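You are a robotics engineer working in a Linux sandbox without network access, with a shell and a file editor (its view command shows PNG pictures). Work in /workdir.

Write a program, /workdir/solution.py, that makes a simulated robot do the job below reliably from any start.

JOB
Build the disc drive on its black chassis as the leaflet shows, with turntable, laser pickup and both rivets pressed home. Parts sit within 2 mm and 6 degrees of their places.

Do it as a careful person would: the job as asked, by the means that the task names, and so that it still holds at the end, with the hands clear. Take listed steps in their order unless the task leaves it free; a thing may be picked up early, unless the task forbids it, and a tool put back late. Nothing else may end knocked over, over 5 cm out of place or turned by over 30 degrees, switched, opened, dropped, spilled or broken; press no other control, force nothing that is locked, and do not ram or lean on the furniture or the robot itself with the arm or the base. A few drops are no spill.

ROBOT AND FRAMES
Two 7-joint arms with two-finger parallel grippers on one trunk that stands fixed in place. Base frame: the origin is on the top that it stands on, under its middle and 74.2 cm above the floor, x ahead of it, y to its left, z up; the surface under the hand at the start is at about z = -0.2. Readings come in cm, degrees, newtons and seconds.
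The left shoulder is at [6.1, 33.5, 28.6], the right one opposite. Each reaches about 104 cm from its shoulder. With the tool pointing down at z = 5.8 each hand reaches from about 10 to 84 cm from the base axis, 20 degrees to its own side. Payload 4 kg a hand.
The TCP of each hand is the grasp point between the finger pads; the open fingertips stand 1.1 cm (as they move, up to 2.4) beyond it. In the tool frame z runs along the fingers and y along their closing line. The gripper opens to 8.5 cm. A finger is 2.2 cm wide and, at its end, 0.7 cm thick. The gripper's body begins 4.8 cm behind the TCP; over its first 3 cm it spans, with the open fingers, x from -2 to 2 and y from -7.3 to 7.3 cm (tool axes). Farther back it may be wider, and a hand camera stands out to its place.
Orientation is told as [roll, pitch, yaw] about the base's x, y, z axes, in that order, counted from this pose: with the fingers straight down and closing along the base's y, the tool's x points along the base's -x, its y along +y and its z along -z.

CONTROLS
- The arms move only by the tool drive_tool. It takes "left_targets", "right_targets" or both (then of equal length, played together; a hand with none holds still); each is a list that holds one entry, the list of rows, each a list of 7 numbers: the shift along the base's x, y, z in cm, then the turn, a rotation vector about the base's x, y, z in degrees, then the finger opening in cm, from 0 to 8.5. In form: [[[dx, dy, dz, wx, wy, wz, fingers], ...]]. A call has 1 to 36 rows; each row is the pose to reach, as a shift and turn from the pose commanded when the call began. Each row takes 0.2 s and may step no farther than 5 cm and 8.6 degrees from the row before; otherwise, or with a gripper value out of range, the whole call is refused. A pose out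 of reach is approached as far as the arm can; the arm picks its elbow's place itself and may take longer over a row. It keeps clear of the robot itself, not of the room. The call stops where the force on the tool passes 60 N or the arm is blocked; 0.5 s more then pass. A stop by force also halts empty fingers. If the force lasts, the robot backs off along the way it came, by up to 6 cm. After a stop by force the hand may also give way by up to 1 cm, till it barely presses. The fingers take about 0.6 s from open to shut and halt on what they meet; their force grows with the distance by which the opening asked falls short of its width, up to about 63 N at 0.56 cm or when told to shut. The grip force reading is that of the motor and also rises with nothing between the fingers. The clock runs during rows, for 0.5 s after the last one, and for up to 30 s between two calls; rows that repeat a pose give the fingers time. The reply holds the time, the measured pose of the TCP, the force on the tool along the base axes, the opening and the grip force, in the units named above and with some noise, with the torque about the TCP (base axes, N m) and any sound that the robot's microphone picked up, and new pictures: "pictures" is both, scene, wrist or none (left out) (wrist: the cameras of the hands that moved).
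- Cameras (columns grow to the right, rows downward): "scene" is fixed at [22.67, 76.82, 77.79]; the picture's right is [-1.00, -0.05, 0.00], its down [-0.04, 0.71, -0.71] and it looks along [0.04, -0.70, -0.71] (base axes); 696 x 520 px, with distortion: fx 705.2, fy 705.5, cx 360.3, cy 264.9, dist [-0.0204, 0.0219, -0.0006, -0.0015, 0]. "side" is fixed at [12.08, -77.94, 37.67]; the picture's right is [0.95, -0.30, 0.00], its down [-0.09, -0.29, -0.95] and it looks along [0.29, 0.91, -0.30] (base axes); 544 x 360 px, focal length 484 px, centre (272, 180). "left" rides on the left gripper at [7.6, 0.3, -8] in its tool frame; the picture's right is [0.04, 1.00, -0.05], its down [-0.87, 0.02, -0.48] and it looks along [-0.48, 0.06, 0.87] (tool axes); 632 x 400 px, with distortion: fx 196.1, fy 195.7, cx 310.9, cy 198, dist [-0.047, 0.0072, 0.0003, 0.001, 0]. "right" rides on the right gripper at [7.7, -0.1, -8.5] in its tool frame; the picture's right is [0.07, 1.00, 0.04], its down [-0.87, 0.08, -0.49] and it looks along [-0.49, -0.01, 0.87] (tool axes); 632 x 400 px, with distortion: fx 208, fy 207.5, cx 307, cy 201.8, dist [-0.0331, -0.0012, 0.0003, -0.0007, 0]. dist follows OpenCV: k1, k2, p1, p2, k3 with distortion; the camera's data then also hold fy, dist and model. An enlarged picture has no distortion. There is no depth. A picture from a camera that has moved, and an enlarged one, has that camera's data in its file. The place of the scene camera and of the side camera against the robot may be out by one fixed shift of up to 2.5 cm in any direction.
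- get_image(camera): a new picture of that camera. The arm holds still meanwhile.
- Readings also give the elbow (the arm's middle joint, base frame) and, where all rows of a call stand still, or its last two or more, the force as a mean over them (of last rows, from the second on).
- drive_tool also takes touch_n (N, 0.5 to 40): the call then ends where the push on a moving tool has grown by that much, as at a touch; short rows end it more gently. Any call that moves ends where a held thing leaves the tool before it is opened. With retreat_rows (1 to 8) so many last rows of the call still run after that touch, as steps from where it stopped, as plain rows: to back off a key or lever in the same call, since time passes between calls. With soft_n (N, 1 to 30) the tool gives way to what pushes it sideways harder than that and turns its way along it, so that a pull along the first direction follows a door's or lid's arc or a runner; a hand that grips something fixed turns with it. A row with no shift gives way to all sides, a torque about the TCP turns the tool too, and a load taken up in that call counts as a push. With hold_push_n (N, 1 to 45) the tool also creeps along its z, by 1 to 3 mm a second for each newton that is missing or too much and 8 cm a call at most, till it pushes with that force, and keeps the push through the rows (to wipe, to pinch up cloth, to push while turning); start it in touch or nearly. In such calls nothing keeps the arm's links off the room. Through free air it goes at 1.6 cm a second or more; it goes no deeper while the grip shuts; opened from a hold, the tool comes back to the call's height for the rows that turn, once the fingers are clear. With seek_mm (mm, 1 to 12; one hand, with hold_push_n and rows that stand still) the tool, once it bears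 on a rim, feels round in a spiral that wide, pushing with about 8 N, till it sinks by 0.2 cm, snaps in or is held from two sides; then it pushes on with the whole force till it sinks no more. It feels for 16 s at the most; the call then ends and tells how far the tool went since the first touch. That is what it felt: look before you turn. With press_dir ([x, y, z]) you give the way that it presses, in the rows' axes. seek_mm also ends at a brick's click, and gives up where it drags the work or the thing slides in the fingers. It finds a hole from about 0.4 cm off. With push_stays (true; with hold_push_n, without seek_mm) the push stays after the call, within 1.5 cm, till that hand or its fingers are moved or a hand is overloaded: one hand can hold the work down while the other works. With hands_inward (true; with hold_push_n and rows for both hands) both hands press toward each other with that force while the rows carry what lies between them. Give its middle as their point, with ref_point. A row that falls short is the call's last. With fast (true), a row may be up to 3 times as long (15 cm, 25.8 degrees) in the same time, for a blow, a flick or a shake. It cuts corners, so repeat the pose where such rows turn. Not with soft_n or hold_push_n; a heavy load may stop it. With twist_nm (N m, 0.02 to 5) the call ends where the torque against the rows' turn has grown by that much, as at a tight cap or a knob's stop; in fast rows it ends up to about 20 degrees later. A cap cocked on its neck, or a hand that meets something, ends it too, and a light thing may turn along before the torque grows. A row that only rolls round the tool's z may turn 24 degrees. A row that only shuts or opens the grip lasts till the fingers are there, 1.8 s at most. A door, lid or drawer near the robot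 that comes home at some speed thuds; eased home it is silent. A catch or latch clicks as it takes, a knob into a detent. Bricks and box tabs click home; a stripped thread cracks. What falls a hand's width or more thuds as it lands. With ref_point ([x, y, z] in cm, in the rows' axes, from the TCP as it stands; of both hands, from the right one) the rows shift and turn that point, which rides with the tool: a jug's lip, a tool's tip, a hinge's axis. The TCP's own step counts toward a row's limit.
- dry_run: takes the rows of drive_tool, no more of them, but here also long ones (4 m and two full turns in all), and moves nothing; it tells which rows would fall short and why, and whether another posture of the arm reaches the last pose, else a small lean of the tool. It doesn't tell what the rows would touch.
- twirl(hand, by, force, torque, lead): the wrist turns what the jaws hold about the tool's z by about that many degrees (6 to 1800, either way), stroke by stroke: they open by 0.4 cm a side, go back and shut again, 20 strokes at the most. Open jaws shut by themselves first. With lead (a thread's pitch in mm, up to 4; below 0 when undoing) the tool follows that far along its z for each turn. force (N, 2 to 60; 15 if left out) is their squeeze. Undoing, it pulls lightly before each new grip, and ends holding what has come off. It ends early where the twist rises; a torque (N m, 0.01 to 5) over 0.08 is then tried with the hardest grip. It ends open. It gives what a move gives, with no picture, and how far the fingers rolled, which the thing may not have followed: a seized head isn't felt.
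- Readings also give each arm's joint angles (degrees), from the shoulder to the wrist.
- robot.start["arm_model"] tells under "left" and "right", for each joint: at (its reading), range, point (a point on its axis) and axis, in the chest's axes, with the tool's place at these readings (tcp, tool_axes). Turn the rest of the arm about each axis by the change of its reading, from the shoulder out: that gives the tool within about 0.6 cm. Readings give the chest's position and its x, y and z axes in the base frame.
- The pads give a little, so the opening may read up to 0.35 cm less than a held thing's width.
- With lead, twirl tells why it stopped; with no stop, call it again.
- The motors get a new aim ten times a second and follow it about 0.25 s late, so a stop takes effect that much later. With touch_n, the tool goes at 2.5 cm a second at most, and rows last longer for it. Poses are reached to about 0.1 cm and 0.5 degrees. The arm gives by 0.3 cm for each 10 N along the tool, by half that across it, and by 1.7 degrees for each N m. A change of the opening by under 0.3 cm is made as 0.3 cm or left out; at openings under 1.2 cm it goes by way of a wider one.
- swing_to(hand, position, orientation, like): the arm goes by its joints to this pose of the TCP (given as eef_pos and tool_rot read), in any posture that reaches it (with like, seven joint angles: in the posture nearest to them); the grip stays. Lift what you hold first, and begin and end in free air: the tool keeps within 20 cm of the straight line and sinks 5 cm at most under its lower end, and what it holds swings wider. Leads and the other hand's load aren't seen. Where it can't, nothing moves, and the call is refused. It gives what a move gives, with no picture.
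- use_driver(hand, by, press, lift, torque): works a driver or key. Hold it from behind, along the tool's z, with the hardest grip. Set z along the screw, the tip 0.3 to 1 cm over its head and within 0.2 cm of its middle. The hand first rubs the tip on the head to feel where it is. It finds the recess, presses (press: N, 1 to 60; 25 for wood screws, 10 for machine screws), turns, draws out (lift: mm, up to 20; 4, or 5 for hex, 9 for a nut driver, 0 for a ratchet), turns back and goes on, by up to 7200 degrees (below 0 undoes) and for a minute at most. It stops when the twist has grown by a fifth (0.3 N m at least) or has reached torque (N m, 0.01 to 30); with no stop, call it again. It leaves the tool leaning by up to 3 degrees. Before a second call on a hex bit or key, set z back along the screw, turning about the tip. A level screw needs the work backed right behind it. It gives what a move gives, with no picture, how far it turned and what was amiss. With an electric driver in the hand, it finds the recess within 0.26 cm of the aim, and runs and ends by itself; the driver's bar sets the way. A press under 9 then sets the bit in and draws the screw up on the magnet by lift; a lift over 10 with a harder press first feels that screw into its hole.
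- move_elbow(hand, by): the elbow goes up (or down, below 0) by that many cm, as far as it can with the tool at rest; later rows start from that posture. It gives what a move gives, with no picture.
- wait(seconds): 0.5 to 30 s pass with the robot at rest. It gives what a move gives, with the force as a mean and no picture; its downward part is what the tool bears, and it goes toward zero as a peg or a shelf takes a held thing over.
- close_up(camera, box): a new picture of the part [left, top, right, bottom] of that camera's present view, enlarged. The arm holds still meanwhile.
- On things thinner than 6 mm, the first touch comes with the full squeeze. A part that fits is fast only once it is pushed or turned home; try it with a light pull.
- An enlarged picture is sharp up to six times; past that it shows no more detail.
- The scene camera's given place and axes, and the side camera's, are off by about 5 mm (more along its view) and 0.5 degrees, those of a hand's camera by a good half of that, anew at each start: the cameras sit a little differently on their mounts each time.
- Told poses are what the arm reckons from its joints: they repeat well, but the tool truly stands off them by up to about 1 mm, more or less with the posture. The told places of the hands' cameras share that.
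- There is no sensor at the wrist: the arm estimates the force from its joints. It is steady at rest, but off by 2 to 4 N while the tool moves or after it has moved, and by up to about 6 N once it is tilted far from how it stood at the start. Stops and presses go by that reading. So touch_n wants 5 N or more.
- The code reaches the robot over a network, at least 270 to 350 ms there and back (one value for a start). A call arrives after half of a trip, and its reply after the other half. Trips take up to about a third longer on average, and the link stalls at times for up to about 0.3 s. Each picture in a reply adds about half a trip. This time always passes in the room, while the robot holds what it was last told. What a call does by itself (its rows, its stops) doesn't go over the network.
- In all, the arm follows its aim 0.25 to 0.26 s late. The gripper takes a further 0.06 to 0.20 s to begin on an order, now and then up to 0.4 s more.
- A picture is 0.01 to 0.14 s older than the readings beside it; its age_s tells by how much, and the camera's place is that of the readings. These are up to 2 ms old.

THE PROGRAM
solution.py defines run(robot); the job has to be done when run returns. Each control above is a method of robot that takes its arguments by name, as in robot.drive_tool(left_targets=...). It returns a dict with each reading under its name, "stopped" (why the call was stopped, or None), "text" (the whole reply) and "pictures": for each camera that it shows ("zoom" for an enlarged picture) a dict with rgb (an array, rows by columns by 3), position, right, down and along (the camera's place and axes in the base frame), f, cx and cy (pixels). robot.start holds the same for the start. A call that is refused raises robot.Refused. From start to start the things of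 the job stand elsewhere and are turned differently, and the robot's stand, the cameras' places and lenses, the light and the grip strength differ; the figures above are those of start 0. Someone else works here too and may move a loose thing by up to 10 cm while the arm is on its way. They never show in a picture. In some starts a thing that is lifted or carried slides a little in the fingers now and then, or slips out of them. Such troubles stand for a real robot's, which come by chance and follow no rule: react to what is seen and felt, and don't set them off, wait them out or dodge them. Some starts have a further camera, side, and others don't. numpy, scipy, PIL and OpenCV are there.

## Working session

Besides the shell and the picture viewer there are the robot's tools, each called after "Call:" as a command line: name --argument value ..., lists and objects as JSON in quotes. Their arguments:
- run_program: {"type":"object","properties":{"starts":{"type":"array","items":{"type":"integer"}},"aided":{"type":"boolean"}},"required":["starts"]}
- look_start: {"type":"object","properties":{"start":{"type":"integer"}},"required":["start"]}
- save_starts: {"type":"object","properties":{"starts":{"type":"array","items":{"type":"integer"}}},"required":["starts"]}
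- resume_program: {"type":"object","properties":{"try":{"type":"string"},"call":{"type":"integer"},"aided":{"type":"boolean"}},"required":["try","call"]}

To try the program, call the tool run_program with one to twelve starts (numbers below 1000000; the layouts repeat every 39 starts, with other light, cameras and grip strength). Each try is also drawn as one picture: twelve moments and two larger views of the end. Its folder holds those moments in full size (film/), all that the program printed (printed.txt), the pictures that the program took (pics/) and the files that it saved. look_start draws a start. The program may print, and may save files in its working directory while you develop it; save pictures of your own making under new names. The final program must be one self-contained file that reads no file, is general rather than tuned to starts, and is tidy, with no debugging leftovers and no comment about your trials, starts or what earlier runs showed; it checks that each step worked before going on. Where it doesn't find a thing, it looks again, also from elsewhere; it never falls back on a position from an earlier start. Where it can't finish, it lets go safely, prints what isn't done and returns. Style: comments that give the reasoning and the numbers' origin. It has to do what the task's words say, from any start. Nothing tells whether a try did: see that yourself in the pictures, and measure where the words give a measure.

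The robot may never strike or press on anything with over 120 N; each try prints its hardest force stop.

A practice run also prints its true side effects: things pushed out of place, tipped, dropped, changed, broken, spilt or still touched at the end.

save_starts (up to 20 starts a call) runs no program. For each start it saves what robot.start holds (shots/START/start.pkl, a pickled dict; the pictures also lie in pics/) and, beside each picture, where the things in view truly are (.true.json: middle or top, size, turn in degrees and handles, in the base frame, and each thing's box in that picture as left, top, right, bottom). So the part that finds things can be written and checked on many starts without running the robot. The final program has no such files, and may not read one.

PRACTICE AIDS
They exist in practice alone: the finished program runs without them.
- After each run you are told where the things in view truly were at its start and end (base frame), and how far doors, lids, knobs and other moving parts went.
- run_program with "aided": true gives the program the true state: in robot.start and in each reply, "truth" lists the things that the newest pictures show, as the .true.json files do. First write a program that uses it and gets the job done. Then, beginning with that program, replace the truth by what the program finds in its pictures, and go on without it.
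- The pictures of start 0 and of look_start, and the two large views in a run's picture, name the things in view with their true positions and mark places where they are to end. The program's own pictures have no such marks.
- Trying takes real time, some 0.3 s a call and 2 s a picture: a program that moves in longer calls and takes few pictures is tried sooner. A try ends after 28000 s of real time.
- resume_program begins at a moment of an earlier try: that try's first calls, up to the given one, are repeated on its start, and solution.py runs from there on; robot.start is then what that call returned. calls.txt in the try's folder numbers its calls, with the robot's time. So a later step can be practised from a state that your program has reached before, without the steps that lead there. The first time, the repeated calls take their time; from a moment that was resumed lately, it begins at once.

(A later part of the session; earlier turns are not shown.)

```bash
cd /workdir && cat dev/src/50_room.py dev/src/60_setup.py dev/src/70_survey.py
```

```text
# ------------------------------------------------------------------------------------------------
# Getting about
# ------------------------------------------------------------------------------------------------

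class Room:
    """What stands round the hands, and the moves that keep clear of it. One arm works at a time."""

    def __init__(self, robot):
        self.arms = Arm(robot, 'right'), Arm(robot, 'left')
        self.arm = self.arms[0]     # the one at work
        stands = Shape(5).turned([(6.5, -1), (6.5, 22)])    # the mast's foot between the arms
        for arm in self.arms:
            x, y = arm.shoulder[:2]
            stands.turned([(5.2, -1), (5.2, 34)], (x, y)).box((x - 5.2, x + 5.2), (y - 5.2, y + 5.2), (-1, 1.5))
        self.things = {'stands': Body(stands, np.eye(4))}    # by name; parts by their Part
        self.table = HIGH - 14      # till the top has been looked at, the hands stay well above it

    def clearances(self, balls, poses, without=None, far=2.5):
        """For each pose and each ball, how far it stays from everything, up to far."""
        centres = balls[:, :3] @ poses[:, :3, :3].transpose(0, 2, 1) + poses[:, None, :3, 3]
        gaps = centres[..., 2] - self.table - balls[:, 3]
        for name, body in self.things.items():
            near = norm(centres - body.middle) - balls[:, 3] < body.radius + far
            if name is not without and near.any():
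                radii = np.broadcast_to(balls[:, 3], near.shape)[near]
                gaps[near] = np.minimum(gaps[near], body.distance(centres[near], radii + far) - radii)
        return np.minimum(gaps, far)

    def bulk(self, arm):
        """The balls of a hand with what it holds."""
        balls = hand_balls(arm.width, arm.mount)
        if arm.held:
            points = arm.held.world(arm.held.shape.points[::8])
            return np.r_[balls, np.c_[points, np.zeros(len(points))]]
        return np.r_[balls, hand_balls(arm.opening, arm.mount)]

    def route(self, arm, goal):
        """The corners of the shortest clear way to a pose, or None. It may rise at the start, come down
        at the end, and go by one pose between them at which the arm is at ease."""
        a, b = arm.coordinates(arm.command), arm.coordinates(goal)
        balls, ends = self.bulk(arm), np.array([arm.command, goal])
        end_gaps, slack = self.clearances(balls, ends).min(1), min(arm.slack(ends).min(), 1) - 1

        @functools.cache
        def clear(*leg):
            poses = arm.steps(np.array(leg), 1.2, 4)
            if arm.slack(poses).min() < slack:
                return False
            # The arm cuts corners at speed, so it gets 1.5 cm, except where it leaves or nears an end.
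            away = norm(poses[:, None, :3, 3] - ends[:, :3, 3])
            aside = norm(poses[:, None, :2, 3] - ends[:, :2, 3])
            wanted = np.minimum(1.5, (np.minimum(end_gaps - 0.15, 0.4) + 0.25 * aside + 0.02 * away).min(1))
            return (self.clearances(balls, poses, far=1.6).min(1) >= wanted).all()

        firsts, lasts = ([end + (0, 0, up, 0, 0, 0) for up in (0, 3, 7, 13, 22)] for end in (a, b))
        vias = [[np.r_[radius, c[1], z, 0, 0, c[5]]] for c in np.linspace(a, b, 5)
                for radius in (38, 47, 56) for z in (16, 26, HIGH)]
        ways = [np.array([a, first, *via, last, b]) for first, via, last in itertools.product(firsts, [[]] + vias, lasts)]
        for corners in sorted(ways, key=lambda way: norm(np.diff(way[:, :3], axis=0)).sum() + 10 * len(way)):
            if all(clear(tuple(p), tuple(q)) for p, q in zip(corners, corners[1:])):
                return corners
        return None

    def follow(self, arm, corners):
        """Drives along a route. Each corner is held for a row, and the elbow is put right after
        every 100 degrees of turning."""
        poses = []
        for leg in zip(corners, corners[1:]):
            if norm(leg[1] - leg[0]) > 0.02:
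                poses += poses[-1:] + list(arm.steps(leg, 4.7, 8.1))
        while poses:
            count = next((i for i, pose in enumerate(poses) if norm(change(arm.pose, pose)[3:]) > 100), len(poses))
            stop = arm.drive(poses[:count])
            if stop:
                raise Trouble('the %s hand stopped on its way: %s' % (arm.side, stop))
            arm.raise_elbow()
            if count == len(poses) or not arm.near(poses[count - 1], 1, 4):
                return
            poses = poses[count - 1:]

    def travel(self, arm, goal):
        if arm is not self.arm:
            self.park()
            self.arm = arm
        for _ in range(3):
            corners = self.route(arm, goal)
            if corners is None:
                break
            self.follow(arm, corners)
            if arm.near(goal, 0.5, 2.5):
                return
        raise Trouble('the %s hand found no way to its goal' % arm.side)

    def park(self):
        self.travel(self.arm, self.arm.park)
        self.arm.unflip()

    def view_from(self, point, distance, arms=None, toward=None, unlike=(), spin=None):
        """Takes a hand to the handiest free pose from which its camera sees a point.

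        The fingers fill the lower half of the picture, so the point is put 15 degrees above its middle.
        toward is the wanted direction of view; without it the tool points down, or else leans a little.
        unlike lists places of the camera to keep away from; spin is the wanted turn of the last joint.
        """
        choices = []
        for arm in arms or self.arms:
            sight = arm.mount[:3, :3] @ SIGHT
            poses = []
            leans = [np.zeros(3)] + [22 * turn(a * Z)[:3, 0] for a in range(0, 360, 90)] * (toward is None)
            for lean, yaw in itertools.product(leans, range(0, 360, 30)):
                pose = turn(lean) @ turn(yaw * Z) @ DOWN
                if toward is not None:
                    pose = turn(swing(pose[:3, :3] @ sight, toward)) @ pose
                poses.append(moved(pose, point - pose[:3, :3] @ (arm.mount[:3, 3] + distance * sight)))
            poses = np.array(poses)
            arm.opening = WIDEST
            for pose in poses[(arm.slack(poses) > 5) & (self.clearances(self.bulk(arm), poses).min(1) > 1.5)]:
                eye = apply(pose, arm.mount[:3, 3])
                novelty = min([angle(eye - point, other - point) for other in unlike] + [22])
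                cost = arm.effort(pose) + 4 * (arm is not self.arm) + 0.12 * angle(eye - point, Z) - 0.5 * novelty
                if spin is not None:
                    c = arm.coordinates(pose)
                    cost += 0.1 * abs(c[5] - c[1] - 180 - spin) + 0.3 * norm(c[3:5])
                choices.append((cost, arm, pose))
        for _, arm, pose in sorted(choices, key=lambda choice: choice[0])[:6]:
            if self.route(arm, pose) is not None:
                return self.travel(arm, pose)
        raise Trouble('no hand can get its camera there')

    def in_view(self, point, distance):
        """Whether the camera at work has a good view of a point as it stands."""
        camera = self.arm.pose @ self.arm.mount
        p = apply(inv(camera), point)
        return (0.75 < norm(p) / distance < 1.2 and angle(camera[:3, 3] - point, Z) < 30
                and (abs(unit(p) - SIGHT)[:2] < (0.42, 0.15)).all())

    def see(self, point, radius, subject=None):
        """A picture from the hand at work that knows which things, but for its subject, block the view."""
        picture = self.arm.look(point, radius)
        picture.blockers += [body for name, body in self.things.items()
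                             if name != subject and (name == 'chassis' or name in PARTS)]
        return picture


# ------------------------------------------------------------------------------------------------
# Setting up: the chassis, the cameras' mounts and the leaflet
# ------------------------------------------------------------------------------------------------

def find_chassis(room):
    """Looks over the top ahead of the robot, then to its sides. One picture can't tell size from
    distance, so for now the chassis is taken to lie on a board on a top at z = -0.3."""
    for y in (-8, 25, -40, 5):
        point = np.array([33, y, BOARD_THICK - 0.3])
        room.view_from(point, 52)
        picture = room.see(point, 26)
        view = picture.facing(point, 40, 3.5, Z)
        _, body = max((slide(view, Body(CHASSIS, shift(point) @ turn(yaw * Z), size), 28)
                       for yaw in range(0, 180, 4) for size in np.arange(0.88, 1.13, 0.03)), key=lambda entry: entry[0])
        found = best_of(locate(picture, body.at(body.pose @ turn(yaw * Z)), 1.5, 7) for yaw in (0, 180))
        if found.match > 0.4 and found.score > 100:
            return found.body.scaled((picture.eye[2] - point[2]) / (picture.eye[2] - found.body.pose[2, 3]), picture.eye)
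    raise Trouble('the chassis is nowhere to be seen')


def sight_pads(arm):
    """Where the middle of the shut pads' pale sides is in the camera's own frame."""
    arm.fingers(0)
    for _ in range(3):
        picture = arm.look(apply(arm.pose, np.mean(PLATES.bounds, 0)), 2.4)
        picture.blockers = []
        plates = Body(PLATES, arm.pose)
        normal = arm.pose[:3, 0]
        _, plates = slide(picture.facing(plates.middle, 3.8, 25, normal), plates, 1.5, normal)
        found = fit([picture], plates, (0.5, 0.5, 0.5, 0.3, 0.3, 0.3), 0.15)
        if found.match > 0.4:
            return apply(inv(picture.camera), found.body.middle)
        arm.straight(moved(arm.pose, turned=-20 * np.sign(arm.joints[6]) * arm.roll_sense * Z))    # other light
    raise Trouble("the %s camera doesn't show the fingers" % arm.side)


def nudged(pose, x):
    return pose @ shift(x[:3]) @ turn(x[3:6])


def calibrate(room, arm, pads):
    """Finds how a camera really sits on its hand, along with the chassis's pose and size.

    They are right when views of the chassis from several sides agree and the pads show where they are.
    The black chassis also serves as a grey card for the camera's colour cast.
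    """
    chassis, views, greys = room.things['chassis'], [], []
    # Views side by side give the size, turned and leaning ones the mount. The later ones are spares.
    for along, spin, lean in (-5, -50, 0), (5, -50, 0), (0, 60, 0), (0, 60, 0.5), (5, 0, 0), (-5, 0, 0), (0, -90, 0.3):
        if len(views) == 4:
            break
        toward = unit(lean * unit((chassis.middle - arm.shoulder) * (1, 1, 0)) - Z) if lean else None
        try:
            room.view_from(chassis.world((along, 0, 3)), 25, [arm], toward, spin=spin * np.sign(-arm.shoulder[1]))
        except Trouble:
            continue
        picture = room.see(chassis.middle, 9, 'chassis')
        found = locate(picture, chassis, 1.5, 11)
        if found.match > 0.45:
            views.append((arm.pose, found.body.at(inv(picture.camera) @ found.body.pose)))
            greys.append(unit(picture.colour(picture.project(found.body.world(np.c_[3 * circle(40) + (3, 0), [FLOOR] * 40])))))
    if len(views) < 3:
        raise Trouble("the %s camera doesn't show the chassis clearly" % arm.side)

    def misfit(x):
        mount = nudged(arm.told_mount, x[7:])
        seen = [change(nudged(chassis.pose, x), tool @ mount @ body.scaled(x[6] / body.size, 0).pose) for tool, body in views]
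        return np.r_[np.ravel(np.divide(seen, (0.03, 0.03, 0.03, 0.1, 0.1, 0.06))),      # how far views scatter
                     (apply(mount, pads) - np.mean(PLATES.bounds, 0)) / 0.03,
                     turn_of(nudged(chassis.pose, x) @ turn(-heading(chassis.pose[:3, 0]) * Z))[:2] / 0.1,    # it lies level
                     x[7:] / 0.35]                                                       # a mount's told error

    x = least_squares(misfit, np.r_[np.zeros(6), chassis.size, np.zeros(6)], loss='soft_l1', f_scale=2).x
    dbg('calibration', misfit(x), x[7:])
    arm.mount = nudged(arm.told_mount, x[7:])
    arm.gains = np.mean(greys, 0).max() / np.mean(greys, 0)
    lay_out(room, Body(CHASSIS, nudged(chassis.pose, x), x[6]))


def lay_out(room, chassis):
    """Notes the chassis, and what goes with it: the board under it and the top under that."""
    pose = moved(chassis.pose, turned=swing(chassis.axis, Z))
    room.things.update(chassis=chassis.at(pose), board=Body(BOARD, pose, chassis.size),
                       block=Body(BLOCK, pose, chassis.size), outskirts=Body(OUTSKIRTS, pose))
    room.table = pose[2, 3] - BOARD_THICK * chassis.size


def behind_board(room):
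    """The pose of a leaflet that leans back right behind the middle of the board."""
    board = room.things['board']
    return board.pose @ shift((0, BOARD.bounds[1][1] + 2, room.table - board.pose[2, 3])) @ turn(LEAFLET_LEAN * X)


def find_leaflet(room):
    """The leaflet topples at a touch. Unless it is found, the whole strip behind the board stays barred."""
    guess = Body(LEAFLET, behind_board(room))
    for distance, steepness in (45, 0.6), (38, 1.2), (48, 2):
        try:
            room.view_from(guess.middle, distance, toward=-unit(guess.axis + steepness * Z))
        except Trouble:
            continue
        picture = room.see(guess.middle, 28)
        view = picture.facing(guess.middle, 42, 3.5, guess.axis)
        _, body = max((slide(view, Body(LEAFLET, moved(guess.pose, turned=yaw * Z), size), 18, guess.axis)
                       for yaw in range(-6, 7, 2) for size in np.arange(0.88, 1.13, 0.015)), key=lambda entry: entry[0])
        found = fit([picture], body, (2, 2, 2, 0.3, 0.3, 2), 0.6)
        if found.rim > 0.45 and found.score > 30:
            body = found.body.scaled((picture.eye[2] - room.table) / (picture.eye[2] - found.body.pose[2, 3]), picture.eye)
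            room.things['leaflet'] = Body(LEAFLET_BULK, body.pose, body.size)
            return


def set_up(room):
    pads = {}
    for arm in reversed(room.arms):
        arm.limber_up()
        pads[arm] = sight_pads(arm)
        arm.opening = WIDEST
    room.arm = room.arms[1]
    room.park()
    room.arm = room.arms[0]
    lay_out(room, find_chassis(room))
    room.things['leaflet'] = Body(LEAFLET_STRIP, behind_board(room))
    for arm in sorted(room.arms, key=lambda arm: arm is not room.arm):
        calibrate(room, arm, pads[arm])
    find_leaflet(room)


# ------------------------------------------------------------------------------------------------
# Finding the parts
# ------------------------------------------------------------------------------------------------

# Middles of the pictures that cover the board and its surroundings, in the chassis's frame.
TILES = [(-27, 8), (-27, -13), (-9, -13), (-9, 8), (9, 8), (9, -13), (27, -13), (27, 8)]
MORE_TILES = [(x, y) for x in (-36, -18, 0, 18, 36) for y in (12, -3, -20)]


def convincing(found, part, picture):
    """Whether a Fit shows this part: enough of its outline is there, round the right colour.
    Grey tells little, so a grey part has to show more edges, unless its coloured mark shows."""
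    if found.rim < 0.42:
        return False
    body = found.body
    picture = picture.facing(body.middle, 1.5 * body.radius, COARSE if part.shape.toothed else 15)
    _, pixels, _, outer = picture.outline(body)
    if outer.sum() < 8:
        return False
    middle = picture.project(body.middle)
    inside, outside = (picture.colour(middle + k * (pixels[outer] - middle)) for k in (0.75, 1.3))
    marked = part.mark and passes_for(picture.colour(picture.project(body.world(part.press_at)) + 2 * circle(8)), part.mark)
    return (found.score > (12 if part.colour != 'grey' else 25 if marked else 45 * np.sqrt(part.shape.radius))
            and passes_for(inside, part.colour) and (part.colour != 'white' or inside.sum() > 1.1 * outside.sum()))


class Survey:
    """Keeps track of where the loose parts lie."""

    def __init__(self, room):
        self.room = room
        self.loose = list(PARTS)
        self.lost_at = {}
        self.size = room.things['chassis'].size

    def missing(self):
        return [part for part in self.loose if part not in self.room.things]

    def behind(self, picture, pixel):
        """Where a pixel's ray first meets a known thing, and that thing's name; None for the top."""
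        points = picture.on_plane(pixel, np.outer(self.room.table + np.arange(10, -0.01, -0.1), Z))
        hits = [(np.argmax(inside), name) for name, body in self.room.things.items()
                if (inside := body.distance(points, 0.1) < 0.05).any()]
        index, name = min(hits, key=lambda hit: hit[0], default=(-1, None))
        return points[index], name

    def free(self, body):
        """Whether no known thing is in the body's place already."""
        points = body.middle + 0.7 * (body.world(body.shape.points[::5]) - body.middle)
        return all((other.distance(points, 0.1) < 0).mean() < 0.25
                   for name, other in self.room.things.items() if name != 'board')

    def scan(self, point, radius, any_way=False):
        """Looks for the missing parts within radius of a point. With any_way they may also have fallen:
        on any face, and onto the assembly."""
        picture = self.room.see(point, radius + 1.5)
        per_cm = picture.pixels_per_cm(point)
        finds = []

        def look_for(parts, foot, reach):
            for i, part in enumerate(parts):
                if not any(part.like(other) for other in parts[:i]):
                    found = recognise(picture, part.shape, self.size, foot, reach, any_way)
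                    if convincing(found, part, picture):
                        finds.append((found, part))

        look_for([part for part in self.missing() if part.shape.radius > 4], point, radius)
        for pixel in spots(picture, 0.6 * per_cm) + spots(picture, 1.5 * per_cm):
            foot, name = self.behind(picture, pixel)
            beside = any(body.hides(foot[None], picture.eye, 0.3) for body in picture.blockers)
            if norm(foot - point) > radius or name in ('leaflet', 'stands', *self.loose) or beside and not any_way:
                continue
            colour = picture.colour(pixel + 0.45 * per_cm * circle(16))
            look_for([part for part in self.missing() if part.shape.radius < 4
                      and (part.colour == 'grey' or passes_for(colour, part.colour))], foot, 1.2)
        # A hub can pass for a small part, so the fit that explains more takes a place first.
        for found, kind in sorted(finds, key=lambda find: -find[0].score):
            part = next((part for part in self.missing() if part.like(kind)), None)
            if part and self.free(found.body):
                self.room.things[part] = found.body

    def sweep(self, points, radius, any_way=False, wanted=PARTS):
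        """Scans round one point after another till none of the wanted parts is missing."""
        for point in points:
            if not set(wanted) & set(self.missing()):
                return
            try:
                if not self.room.in_view(point, 3.2 * radius):
                    self.room.view_from(point, 3.2 * radius)
            except Trouble:
                continue
            self.scan(point, radius, any_way)

    def on_board(self, tiles):
        return [apply(self.room.things['board'].pose, (x, y, 0)) for x, y in tiles]

    def take_stock(self):
        """Finds all loose parts afresh."""
        for part in self.loose:
            self.room.things.pop(part, None)
        way = 1 if self.room.arm.side == 'left' else -1
        self.sweep(self.on_board(TILES[::way]), 14)
        self.sweep(self.on_board(MORE_TILES[::-way]), 12, any_way=True)

    def search(self, part):
        """Finds a part that has fallen or been moved: first near where it last was, then everywhere."""
        if part in self.lost_at:
            foot = np.r_[self.lost_at[part][:2], self.room.things['board'].pose[2, 3]]
            for radius in 7, 13:
                self.sweep([foot], radius, True, [part])
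            self.sweep(foot + np.c_[6 * circle(4), [0] * 4], 8, True, [part])
        if part in self.missing():
            self.take_stock()
        if part in self.missing():
            raise Trouble('the %s is nowhere to be seen' % part.name)

    def lose(self, part, point):
        self.room.things.pop(part, None)
        self.lost_at[part] = point

    def grounded(self, pictures, body):
        """Sets a body on the surface that it nearly lies on, and flat if it nearly is. Pictures tell
        the distance least well, and this takes that doubt out."""
        room = self.room
        levels = np.r_[room.table, room.things['board'].world(np.outer((0, FLOOR), Z))[:, 2]]
        level = levels[1 if room.things['board'].distance(np.r_[body.middle[:2], room.table][None])[0] < 0.01 else 0]
        if (abs(room.things['chassis'].local(body.middle)[:2]) < (10.5, 6.5)).all():
            level = levels[2]
        upright = swing(body.axis, np.sign(body.axis[2]) * Z)
        flat = np.radians(norm(upright)) * body.radius < 0.22 and abs(body.lowest - level) < 0.5
        if flat:
            body = body.at(shift(body.middle) @ turn(upright) @ shift(-body.middle) @ body.pose)
        else:
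            level = min(level, room.table, key=lambda level: abs(level - body.lowest))
        if abs(body.lowest - level) > (0.6 if flat else 0.25):
            return body
        sight = pictures[0].eye - body.middle
        body = body.at(moved(body.pose, sight * (level - body.lowest) / sight[2]))
        tilt = 0.02 if flat else 1
        return fit(pictures, body, (0.3, 0.3, 0.002, tilt, tilt, 3), 0.12).body

    def inspect(self, part):
        """Measures how a part lies, from close by and from two sides."""
        room = self.room
        if part in self.missing():
            self.search(part)
        body, pictures = room.things[part], []
        distance = 19 + body.radius
        while len(pictures) < 2:
            room.view_from(body.middle, distance, unlike=[picture.eye for picture in pictures])
            pictures.append(room.see(body.middle, body.radius + 2.5, part))
            freedom = (0.7, 0.7, 0.7, *[20 / body.radius] * 3)
            found = fit(pictures, fit(pictures, body, freedom, 0.45).body, freedom, 0.2)
            if len(pictures) == 1:
                foot = pictures[0].on_plane(pictures[0].project(body.middle), body.lowest * Z)
                found = best_of([found, recognise(pictures[0], part.shape, self.size, foot, 2, part in self.lost_at)])
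            dbg('inspect', found.match, found.rim, found.score)
            if not convincing(found, part, pictures[0]):
                show(pictures[-1], found.body)
                self.lose(part, body.middle)
                raise Trouble("the %s isn't where it was" % part.name)
            body = found.body
        room.things[part] = self.grounded(pictures, body)
        return room.things[part]
```

```bash
cd /workdir && cat dev/src/80_plan.py dev/src/90_job.py; cat dev/trace.py dev/lg dev/sub.py dev/pics.py
```

```text
# ------------------------------------------------------------------------------------------------
# Choosing a grip. Costs are on one rough scale, on which leaning the tool by 30 degrees costs 1.
# ------------------------------------------------------------------------------------------------

# Where a part may be let go: its poses, their costs, and how far above them it may be released.
Goals = collections.namedtuple('Goals', 'poses costs lifts')
# Where the tool takes or leaves a part, and how far the fingers may open there.
Stance = collections.namedtuple('Stance', 'pose opening lift')
Plan = collections.namedtuple('Plan', 'cost arm width pick place')


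def alike(body):
    """The poses in which a body looks as it does; a round one by steps, from that with a level y axis."""
    shape, middle = body.shape, shift(body.size * np.mean(body.shape.bounds, 0))
    turns = [np.eye(4)] + [middle @ turn(180 * (Y if shape.round else Z)) @ inv(middle)] * shape.twofold
    if shape.round:
        turns = [turn((heading(body.pose[2, :2]) + spin) * Z) @ T for T in turns for spin in range(0, 360, 15)]
    return body.pose @ np.array(turns)


def seat_goals(part, seat):
    """A part that is more than half way onto its pin drops, or can be pressed, the rest of the way."""
    poses = alike(seat)
    return Goals(poses, np.zeros(len(poses)), seat.size * part.entry * np.array([0, 0.15, 0.3, 0.45]))


def resting_goals(room, part, body):
    """Open spots on either half of the board, for a part that can't go to its seat in one grip.
    It should come out nearer to upright; a rivet can't stand on its point, so it is laid on its side."""
    poses, costs = [], []
    for side in (-1, 1):
        grid = room.things['board'].world([(side * x, y, 0) for x in range(14, 25) for y in range(-11, 8)])
        space = np.min([other.distance(grid) for name, other in room.things.items() if name not in (part, 'board')], 0)
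        spot = grid[np.argmax(np.minimum(space, body.radius + 6) - 0.01 * norm(grid - grid.mean(0)))]
        if space.max() < body.radius + 0.5:
            continue
        for yaw, tilt, axis in itertools.product(range(0, 360, 30), range(-150, 181, 30), (Y,) if part.shape.round else (X, Y)):
            lying = body.at(turn(yaw * Z) @ turn(tilt * axis))
            poses.append(moved(lying.pose, spot - (*lying.middle[:2], lying.lowest)))
            tilt = min(abs(tilt), 180 - abs(tilt)) if part.shape is DAMPER else abs(tilt)
            costs.append(0.15 * abs(tilt - 90 * (part.shape is RIVET)))
    return Goals(np.reshape(poses, (-1, 4, 4)), np.array(costs), (0, 0.3, 0.7))


def grips(hold, size, pitch):
    """Tool poses in a part's frame that take a hold, pitched about the closing line: (cost, pose).
    The less of the hold's length lies well on the pads, the more it costs."""
    frame = moved(hold.frame, (size - 1) * hold.frame[:3, 3]) @ turn(pitch * Y) @ DOWN
    line = np.outer(np.linspace(-0.48, 0.48, 25) * size * hold.length, hold.frame[:3, 2] @ frame[:3, :3])
    found = []
    for aside, depth in itertools.product((0, -0.45, 0.45, -0.85, 0.85), np.arange(0.1, 1.35, 0.1)):
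        contact = size * hold.length * np.mean((abs(line[:, 0] + aside) < PAD_WIDTH / 2 - 0.08) & (line[:, 2] < depth - 0.12))
        if contact > 0.28:
            found.append((hold.cost + 2 / contact + abs(aside) + 0.1 / depth,
                          frame @ shift((-aside, 0, depth - fingertip(size * hold.width)))))
    return found


def posture_costs(arm, tools):
    """The cost of leaning the tool and of nearing a joint's stop, at each pose and on the way up from it."""
    lean = angle(tools[:, :3, 2], -Z)
    slack = np.minimum(arm.slack(tools), arm.slack(shift(6 * Z) @ tools))
    return np.where((lean < 81) & (slack > 2), (lean / 30) ** 2 + 0.2 * np.maximum(15 - slack, 0), np.inf)


def stances(room, arm, part, width, tools, costs, lifts=(0,)):
    """Adds the cost of a tight spot to that of each tool pose, and gives each its Stance. To gain
    room the fingers may open less, or stay higher."""
    totals, chosen = np.full(len(tools), np.inf), {}
    for extra, spare, lift in sorted((6 * lift + 3 * (1 - spare), spare, lift) for spare in (1, 0.5) for lift in lifts):
        todo = np.flatnonzero(costs + extra < np.minimum(totals, totals.min(initial=np.inf) + 1))
        if len(todo):
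            shut = hand_balls(width, arm.mount)
            balls = np.r_[hand_balls(width + spare, arm.mount), shut[shut[:, 2] > fingertip(width) - 0.5]]
            gaps = room.clearances(balls, shift(lift * Z) @ tools[todo], part, far=0.3).min(1)
            for i, total in zip(todo, costs[todo] + extra + np.where(gaps > 0.06, 60 * (0.3 - gaps) ** 2, np.inf)):
                if total < totals[i]:
                    totals[i], chosen[i] = total, Stance(tools[i], width + spare, lift)
    return totals, chosen


def plan_move(room, part, goals, whim=0.0):
    """The cheapest Plan to take a part from where it lies to one of the goals in one grip, or None.

    Grips are tried in the order of what they cost at least. whim shakes up that order after a failure.
    """
    body, choices, dice = room.things[part], [], np.random.default_rng()
    lying = alike(body)
    for hold, pitch in itertools.product(part.holds, range(0 if part.shape.round else -165, 181, 15)):
        family = grips(hold, body.size, pitch)
        for arm, flip in itertools.product(room.arms, (np.eye(4), turn(180 * Z)) if family else ()):
            picks, places = lying @ family[0][1] @ flip, goals.poses @ family[0][1] @ flip
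            costs = ((posture_costs(arm, picks) + 0.2 * arm.effort(picks))[:, None] + 0.4 * arm.effort(places, picks[:, None])
                     + posture_costs(arm, places) + goals.costs + 1.5 * (arm is not room.arm) + whim * dice.random((len(picks), 1)))
            least = costs.min(initial=np.inf)
            choices += [(least + cost, cost, costs, arm, body.size * hold.width, grip @ flip) for cost, grip in family]
    best = Plan(np.inf, *[None] * 4)
    for least, cost, costs, arm, width, grip in sorted(choices, key=lambda choice: choice[0]):
        if least >= best.cost - 0.7:
            break
        balls = hand_balls(width + 0.4, arm.mount)
        if (body.distance(apply(body.pose @ grip, balls[:, :3])) - balls[:, 3]).min() < 0.12:
            continue
        costs = np.where(costs + cost < best.cost, costs + cost, np.inf)
        totals, picks = stances(room, arm, part, width, lying @ grip, costs.min(1))
        i = totals.argmin()
        if totals[i] < best.cost:
            totals, places = stances(room, arm, part, width, goals.poses @ grip, costs[i] - costs[i].min() + totals[i], goals.lifts)
            if totals.min() < best.cost:
                best = Plan(totals.min(), arm, width, picks[i], places[totals.argmin()])
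    return best if best.arm else None


def plan_release(room, part, width, goals):
    """The best Stance in which to leave the part that the hand at work holds, or None."""
    arm = room.arm
    tools = goals.poses @ inv(arm.held.pose)
    costs = posture_costs(arm, tools) + goals.costs + arm.effort(tools)
    totals, places = stances(room, arm, part, width, tools, costs, goals.lifts)
    return places[totals.argmin()] if places else None


# ------------------------------------------------------------------------------------------------
# The job
# ------------------------------------------------------------------------------------------------

TOUCH = 7       # the force reading is off by up to 4 N on the move
PRESS = 42      # push fits take up to about 36 N
ATTEMPTS = 8


class Job:
    def __init__(self, room):
        self.room, self.survey = room, Survey(room)
        self.size = room.things['chassis'].size

    def seat(self, part):
        return Body(part.shape, self.room.things['chassis'].pose @ shift(self.size * np.array(part.seat)), self.size)

    def seat_for(self, part, body):
        """The body in its seat, turned no more than it needs to be."""
        seat = self.seat(part)
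        if not part.shape.round:
            return body.at(min(alike(seat), key=lambda pose: norm(change(body.pose, pose)[3:])))
        end = np.sign(body.axis[2]) if part.shape.twofold else 1
        upright = body.at(moved(body.pose, turned=swing(body.axis, end * Z)))
        return body.at(moved(upright.pose, seat.middle - upright.middle))

    def off_seat(self, part, body):
        """How far a body is beside its seat, above it and turned from it."""
        goal = self.seat_for(part, body)
        off = body.middle - goal.middle
        return norm(off[:2]), off[2], norm(change(goal.pose, body.pose)[3:])

    def on_pin(self, part, body):
        aside, above, turned = self.off_seat(part, body)
        return aside < 0.25 and turned < 12 and -0.35 < above < 0.85 * self.size * part.entry

    def refit_chassis(self, picture):
        """Seen by the same camera from the same pose as the held part, so their errors cancel."""
        chassis = self.room.things['chassis']
        found = fit([picture], chassis, (0.3, 0.3, 0.1, 0.1, 0.1, 1), 0.25)
        dbg('chassis', found.match, found.score, change(chassis.pose, found.body.pose))
        if found.match < 0.3:
            raise Trouble("the chassis isn't where it was")
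        self.room.things['chassis'] = found.body

    def in_hand(self, part, *freedoms):
        """Measures how the part sits in the fingers. A wider freedom is used only if it fits clearly better."""
        arm = self.room.arm
        picture = self.room.see(apply(arm.pose, arm.held.middle), min(arm.held.radius + 1.5, 6), part)
        expected, best = arm.held.at(arm.pose @ arm.held.pose), None
        for freedom in freedoms:
            found = best_of(fit([picture], fit([picture], expected, freedom, reach).body, freedom, 0.12, expected.pose)
                            for reach in (0.2, 0.5))
            dbg('in hand', found.match, found.rim, found.score, change(expected.pose, found.body.pose))
            if not best or found.match > 1.15 * best.match:
                best = found
        show(picture, best.body)
        if best.match < 0.25:
            raise Trouble("the %s doesn't show between the fingers" % part.name)
        arm.held = best.body.at(inv(arm.pose) @ best.body.pose)

    def pick(self, part, plan):
        room, arm, body = self.room, plan.arm, self.room.things[part]
        closing = plan.pick.pose[:3, 1]
        back = 2.2 * unit(Z - closing * closing[2])
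        arm.opening = plan.pick.opening
        room.travel(arm, moved(plan.pick.pose, back))
        picture = room.see(body.middle, min(body.radius + 1.5, 6), part)
        found = fit([picture], body, (0.2, 0.2, 0.005, 0.1, 0.1, 1), 0.25)
        dbg('before grip', found.match, found.rim, found.score, change(body.pose, found.body.pose))
        show(picture, found.body)
        if found.match < 0.3:
            self.survey.lose(part, body.middle)
            raise Trouble("the %s isn't where it was" % part.name)
        room.things[part] = found.body
        goal = found.body.pose @ inv(body.pose) @ plan.pick.pose
        if not arm.near(moved(goal, back), 0.2 * (plan.pick.opening - plan.width), 1):
            arm.settle(moved(goal, 0.8 * back), 0.1)
        if arm.straight(goal, 0.3, touch_n=TOUCH) and norm(change(arm.pose, goal)[:3]) > 0.15:
            raise Trouble('the fingers met something on their way down to the %s' % part.name)
        arm.fingers(plan.width - part.squeeze)
        dbg('gripped', plan.width, arm.width, arm.grip)
        if arm.grip < 7:
            arm.fingers(arm.opening - 0.3)
        if not arm.holding:
            raise Trouble('the fingers missed the %s' % part.name)
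        arm.held = body.at(inv(arm.pose) @ found.body.pose)
        self.in_hand(part, (0.15, 0.15, 0.003, 0.1, 0.1, 3), (0.2, 0.2, 0.03, 4, 4, 4))
        del room.things[part]
        arm.straight(moved(arm.pose, 2.5 * Z), 1)

    def let_go(self, part, opening):
        arm = self.room.arm
        self.room.things[part], arm.held = arm.held.at(arm.pose @ arm.held.pose), None
        arm.fingers(opening)
        arm.straight(moved(arm.pose, 3.5 * Z), 1.2)

    def set_down(self, part, place):
        room, arm = self.room, self.room.arm
        room.travel(arm, moved(place.pose, (place.lift + 1) * Z))
        arm.straight(moved(place.pose, place.lift * Z), 0.2, touch_n=TOUCH)
        self.let_go(part, place.opening)
        self.survey.lost_at[part] = room.things[part].middle

    def insert(self, part, place):
        """Lines the part up over its seat by sight and lowers it. If it comes to bear on the pin or the
        rim it is lined up afresh, and at last made to feel round for the way in."""
        room, arm = self.room, self.room.arm
        entry = self.size * part.entry
        room.travel(arm, moved(place.pose, (entry + 1.0) * Z))
        for feel in False, False, True:
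            self.in_hand(part, (0.003, 0.003, 0.003, 0.03, 0.03, 0.1), (0.05, 0.05, 0.2, 6, 6, 6))
            picture = room.see(self.seat(part).middle, 9, 'chassis')
            picture.blockers.append(arm.held.at(arm.pose @ arm.held.pose))
            self.refit_chassis(picture)
            show(picture, room.things['chassis'])
            goal = self.seat_for(part, arm.held.at(arm.pose @ arm.held.pose)).pose @ inv(arm.held.pose)
            arm.settle(moved(goal, (entry + 0.3) * Z), 0.05)
            arm.straight(moved(goal, place.lift * Z), 0.15, touch_n=TOUCH)
            dbg('down', change(goal, arm.pose), 'entry', entry, 'lift', place.lift)
            entered = goal[2, 3] + max(entry - 0.3, place.lift + 0.12)
            if feel and arm.pose[2, 3] > entered:
                arm.drive([arm.command] * 2, hold_push_n=10, seek_mm=3, press_dir=[0, 0, -1])
                dbg('sought', change(goal, arm.pose))
            if not arm.holding:
                raise Trouble('the %s slipped out' % part.name)
            if arm.pose[2, 3] <= entered:
                return self.let_go(part, place.opening)
            arm.straight(moved(goal, (entry + 0.8) * Z), 0.6)
        raise Trouble("the %s doesn't go in" % part.name)

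    def press(self, part, force):
        """Presses on the part's top with the shut fingertips; tells how far above its seat that ends."""
        room, arm, seat = self.room, self.room.arm, self.seat(part)
        top = moved(seat.pose, seat.world(part.press_at) - seat.pose[:3, 3] + fingertip(0) * Z)
        tools = np.array([top @ turn(yaw * Z) @ DOWN for yaw in range(90, 450, 15 if part.shape.round else 180)])
        gaps = room.clearances(hand_balls(0, arm.mount), tools, part, far=0.5).min(1)
        tool = tools[np.argmin(posture_costs(arm, tools) + arm.effort(tools) - 20 * gaps)]
        arm.fingers(0)
        room.travel(arm, moved(tool, (self.size * part.entry + 0.6) * Z))
        arm.straight(moved(tool, -0.2 * Z), 0.15, touch_n=TOUCH)
        dbg('touched', change(tool, arm.pose))
        arm.drive([arm.command] * 4, hold_push_n=force)
        dbg('pressed', change(tool, arm.pose))
        above = arm.pose[2, 3] - tool[2, 3]
        arm.straight(moved(arm.pose, 4.5 * Z), 1.2)
        return above

    def behold(self, part, body):
        """How a part that was just let go sits; None if it doesn't show near its seat."""
        picture = self.room.see(body.middle, min(body.radius + 1.5, 6), part)
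        goal = self.seat_for(part, body)
        freedom = (0.03, 0.03, 0.5, 3, 3, 1)
        found = best_of(fit([picture], fit([picture], start, freedom, 0.3, goal.pose).body, freedom, 0.12, goal.pose)
                        for start in (goal, body))
        dbg('behold', found.match, found.rim, found.score, change(goal.pose, found.body.pose))
        show(picture, found.body)
        return found.body if found.match > 0.3 else None

    def attempt(self, part, whim):
        """One go at a part; tells whether it is home."""
        room = self.room
        body = self.survey.inspect(part)
        dbg('lies', body.middle, angle(body.axis, Z), body.lowest - room.table)
        if not self.on_pin(part, body):
            direct = plan_move(room, part, seat_goals(part, self.seat(part)), whim)
            plan = direct or plan_move(room, part, resting_goals(room, part, body), whim)
            if not plan:
                raise Trouble("the fingers can't get at the %s" % part.name)
            dbg('plan', bool(direct), plan.cost, plan.arm.side, angle(plan.pick.pose[:3, 2], -Z), angle(plan.place.pose[:3, 2], -Z), plan.place.lift)
            self.pick(part, plan)
            if not direct:
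                self.set_down(part, plan.place)
                return False
            self.insert(part, plan.place)
            body = self.behold(part, room.things[part])
        if body and part.press_at and self.on_pin(part, body):
            room.things[part] = body
            self.press(part, PRESS)
            body = self.behold(part, body)
        if not body or not self.on_pin(part, body):
            self.survey.lose(part, self.seat(part).middle)
            raise Trouble("the %s didn't stay in its seat" % part.name)
        room.things[part] = self.seat_for(part, body)
        return True

    def recover(self, part):
        """Frees the hand after trouble: what it still holds is set down, what it lost is noted as lost."""
        room, arm = self.room, self.room.arm
        if arm.held and arm.holding:
            arm.straight(moved(arm.pose, 3 * Z), 1)
            place = plan_release(room, part, arm.width + 0.2, resting_goals(room, part, arm.held))
            try:
                if place and arm.holding:
                    return self.set_down(part, place)
            except Trouble:
                pass
        if arm.held:
            self.survey.lose(part, apply(arm.pose, arm.held.middle))
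            arm.held = None
        arm.fingers(arm.width + 0.5)
        arm.straight(moved(arm.pose, 3 * Z), 1.5)

    def install(self, part):
        for attempt in range(ATTEMPTS):
            dbg('==', part.name, attempt)
            try:
                if self.attempt(part, whim=min(attempt // 2, 2)):
                    return self.survey.loose.remove(part)
            except Trouble as trouble:
                print('Trying again: %s.' % trouble)
                dbg('TROUBLE', trouble)
                self.recover(part)
        raise Trouble("the %s couldn't be fitted" % part.name)


def run(robot):
    room = Room(robot)
    loose = PARTS
    try:
        set_up(room)
        job = Job(room)
        loose = job.survey.loose
        job.survey.take_stock()
        for part in PARTS:
            job.install(part)
    except (Trouble, robot.Refused) as trouble:
        print('Stopped: %s.' % trouble)
    try:
        room.park()
    except (Trouble, robot.Refused) as trouble:
        print('Not parked: %s.' % trouble)
    print('Not done: %s.' % ', '.join(part.name for part in loose) if loose else 'The drive is built.')


# ---- dev tracing (not part of the final program) ----
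import pickle as _pickle, time as _time
_LOG=[]; _TXT=open('log.txt','w'); _T0=_time.time()
def dbg(*a):
    print(*[np.round(x,2).tolist() if isinstance(x,(np.ndarray,float,np.floating)) else x for x in a],file=_TXT,flush=True)
class _Tr:
    def __init__(s,r): s.r=r; s.start=r.start; s.Refused=r.Refused; s.n=0; s.clock=0
    def __getattr__(s,k):
        def f(**kw):
            try: r=getattr(s.r,k)(**kw)
            except s.Refused as e: dbg('   REFUSED',k,e); raise
            s.n+=1
            if k in('close_up','get_image'): return r
            if k=='dry_run': dbg('  #%d dry'%s.n,r['text'][:300]); return r
            h=kw.get('hand') or ('left' if 'left_targets' in kw else 'right'); rows=kw.get(h+'_targets',[[[]]])[0]; s.clock=r['clock']
            ex={a:b for a,b in r.items() if not a.startswith(('left','right','chest','text','clock','pictures','truth','stopped','stops so'))}
            dbg('  #%d %.0f/%.0fs'%(s.n,r['clock'],_time.time()-_T0),h[0],k[:5],len(rows),{a:b for a,b in kw.items() if 'targets' not in a and a!='hand'} or '',r[h+'_eef_pos'],r[h+'_tool_rot'],'F',r[h+'_force'],'w',r[h+'_width'],r[h+'_gripper_force'],'q',[int(v) for v in r[h+'_joint angles']],(r['stopped'] or '')[:160],ex or '')
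            return r
        return f
_look=Arm.look
def _look2(self,point,radius,*a,**k):
    p=_look(self,point,radius,*a,**k)
    if p is not None:
        p.index=len(_LOG)
        _LOG.append(dict(n=self.robot.n,side=self.side,pose=self.pose,told=self.told_mount,mount=self.mount,f=p.f,centre=p.centre,png=cv2.imencode('.png',p.rgb)[1],width=self.width,point=np.array(point),tag=_TAG[0]))
    return p
def show(p,*bodies):
    import sys
    _LOG[p.index].setdefault('px',[]).extend(p.outline(b)[1].astype(np.float16) for b in bodies); _LOG[p.index]['tag']=_TAG[0]+':'+sys._getframe(1).f_code.co_name
    _LOG[p.index].setdefault('bodies',[]).extend((b.pose,b.size) for b in bodies)
_att=Job.attempt
def _att2(self,part,*a,**k): _TAG[0]=part.name; return _att(self,part,*a,**k)
Job.attempt=_att2
_gr=Survey.grounded
def _gr2(self,pics,body,*a,**k):
    b=_gr(self,pics,body,*a,**k); dbg('grounded',change(body.pose,b.pose))
    for p in pics: show(p,b)
    return b
Survey.grounded=_gr2
_sc=Survey.scan
def _sc2(self,*a,**k):
    m=self.missing(); t=_time.time(); _sc(self,*a,**k); dbg('scan',a[0],a[1:],'%.0fs'%(_time.time()-t),[(p.name,self.room.things[p].middle.round(1).tolist()) for p in m if p in self.room.things])
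Survey.scan=_sc2
_lo=lay_out
def lay_out(room,c): dbg('lay_out',c.pose[:3,3],heading(c.pose[:3,0]),round(c.size,4),change(room.arm.told_mount,room.arm.mount),room.arm.gains); _lo(room,c)
_fl=find_leaflet
def find_leaflet(room): _fl(room); b=room.things['leaflet']; dbg('leaflet',b.shape is LEAFLET_BULK,room.things['chassis'].local(b.pose[:3,3]),b.size)
_TAG=['']
Arm.look=_look2
_run=run
def run(robot):
    try: _run(_Tr(robot))
    finally: _pickle.dump(_LOG,open('log.pkl','wb'))
#!/bin/sh
# lg RUN : compact log
sed 's/, / /g; s/-0\.0\([] ]\)/0\1/g; s/\.0\([] ]\)/\1/g' /workdir/runs/$1*/log.txt | grep -v '^left_\|^right_\|^chest'
def sub(p,a,b):
    import glob
    p=glob.glob(f'/workdir/dev/src/{p}*')[0] if p[0].isdigit() else p
    s=open(p).read(); assert s.count(a)==1,(p,a,s.count(a)); open(p,'w').write(s.replace(a,b))
def block(p,start,end,new):
    "replace from start up to (not including) end"
    import glob
    p=glob.glob(f'/workdir/dev/src/{p}*')[0] if p[0].isdigit() else p
    s=open(p).read(); assert s.count(start)==1,(p,start,s.count(start)); i=s.index(start); j=s.index(end,i+1) if end else len(s); open(p,'w').write(s[:i]+new+s[j:])
exec(open('dev/lib.py').read())
# pics.py RUN cols scale sel...   sel = index | a-b | tag substring
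run,cols,k=sys.argv[1],int(sys.argv[2]),float(sys.argv[3]); P=load(run); ims=[]
for sel in sys.argv[4:]:
    if sel[0].isdigit(): a=list(map(int,sel.split('-'))); I=range(a[0],min(a[-1]+1,len(P)))
    elif sel[0]=='#': a=list(map(int,sel[1:].split('-'))); I=[i for i,p in enumerate(P) if a[0]<=p.z['n']<=a[-1]]
    else: I=[i for i,p in enumerate(P) if sel in p.tag]
    for i in I:
        p=P[i]; im=cv2.resize(np.ascontiguousarray(p.rgb[...,::-1]),None,fx=k,fy=k,interpolation=cv2.INTER_AREA)
        for px in p.z.get('px',[]):
            for u in np.rint((px.astype(float)+.5)*k-.5).astype(int): im[u[1]:u[1]+1,u[0]:u[0]+1]=(255,0,255)
        cv2.putText(im,'%d #%d %s'%(i,p.z['n'],p.tag),(2,11),0,0.4,(0,255,255),1); ims.append(im)
sheet(ims,cols)
```

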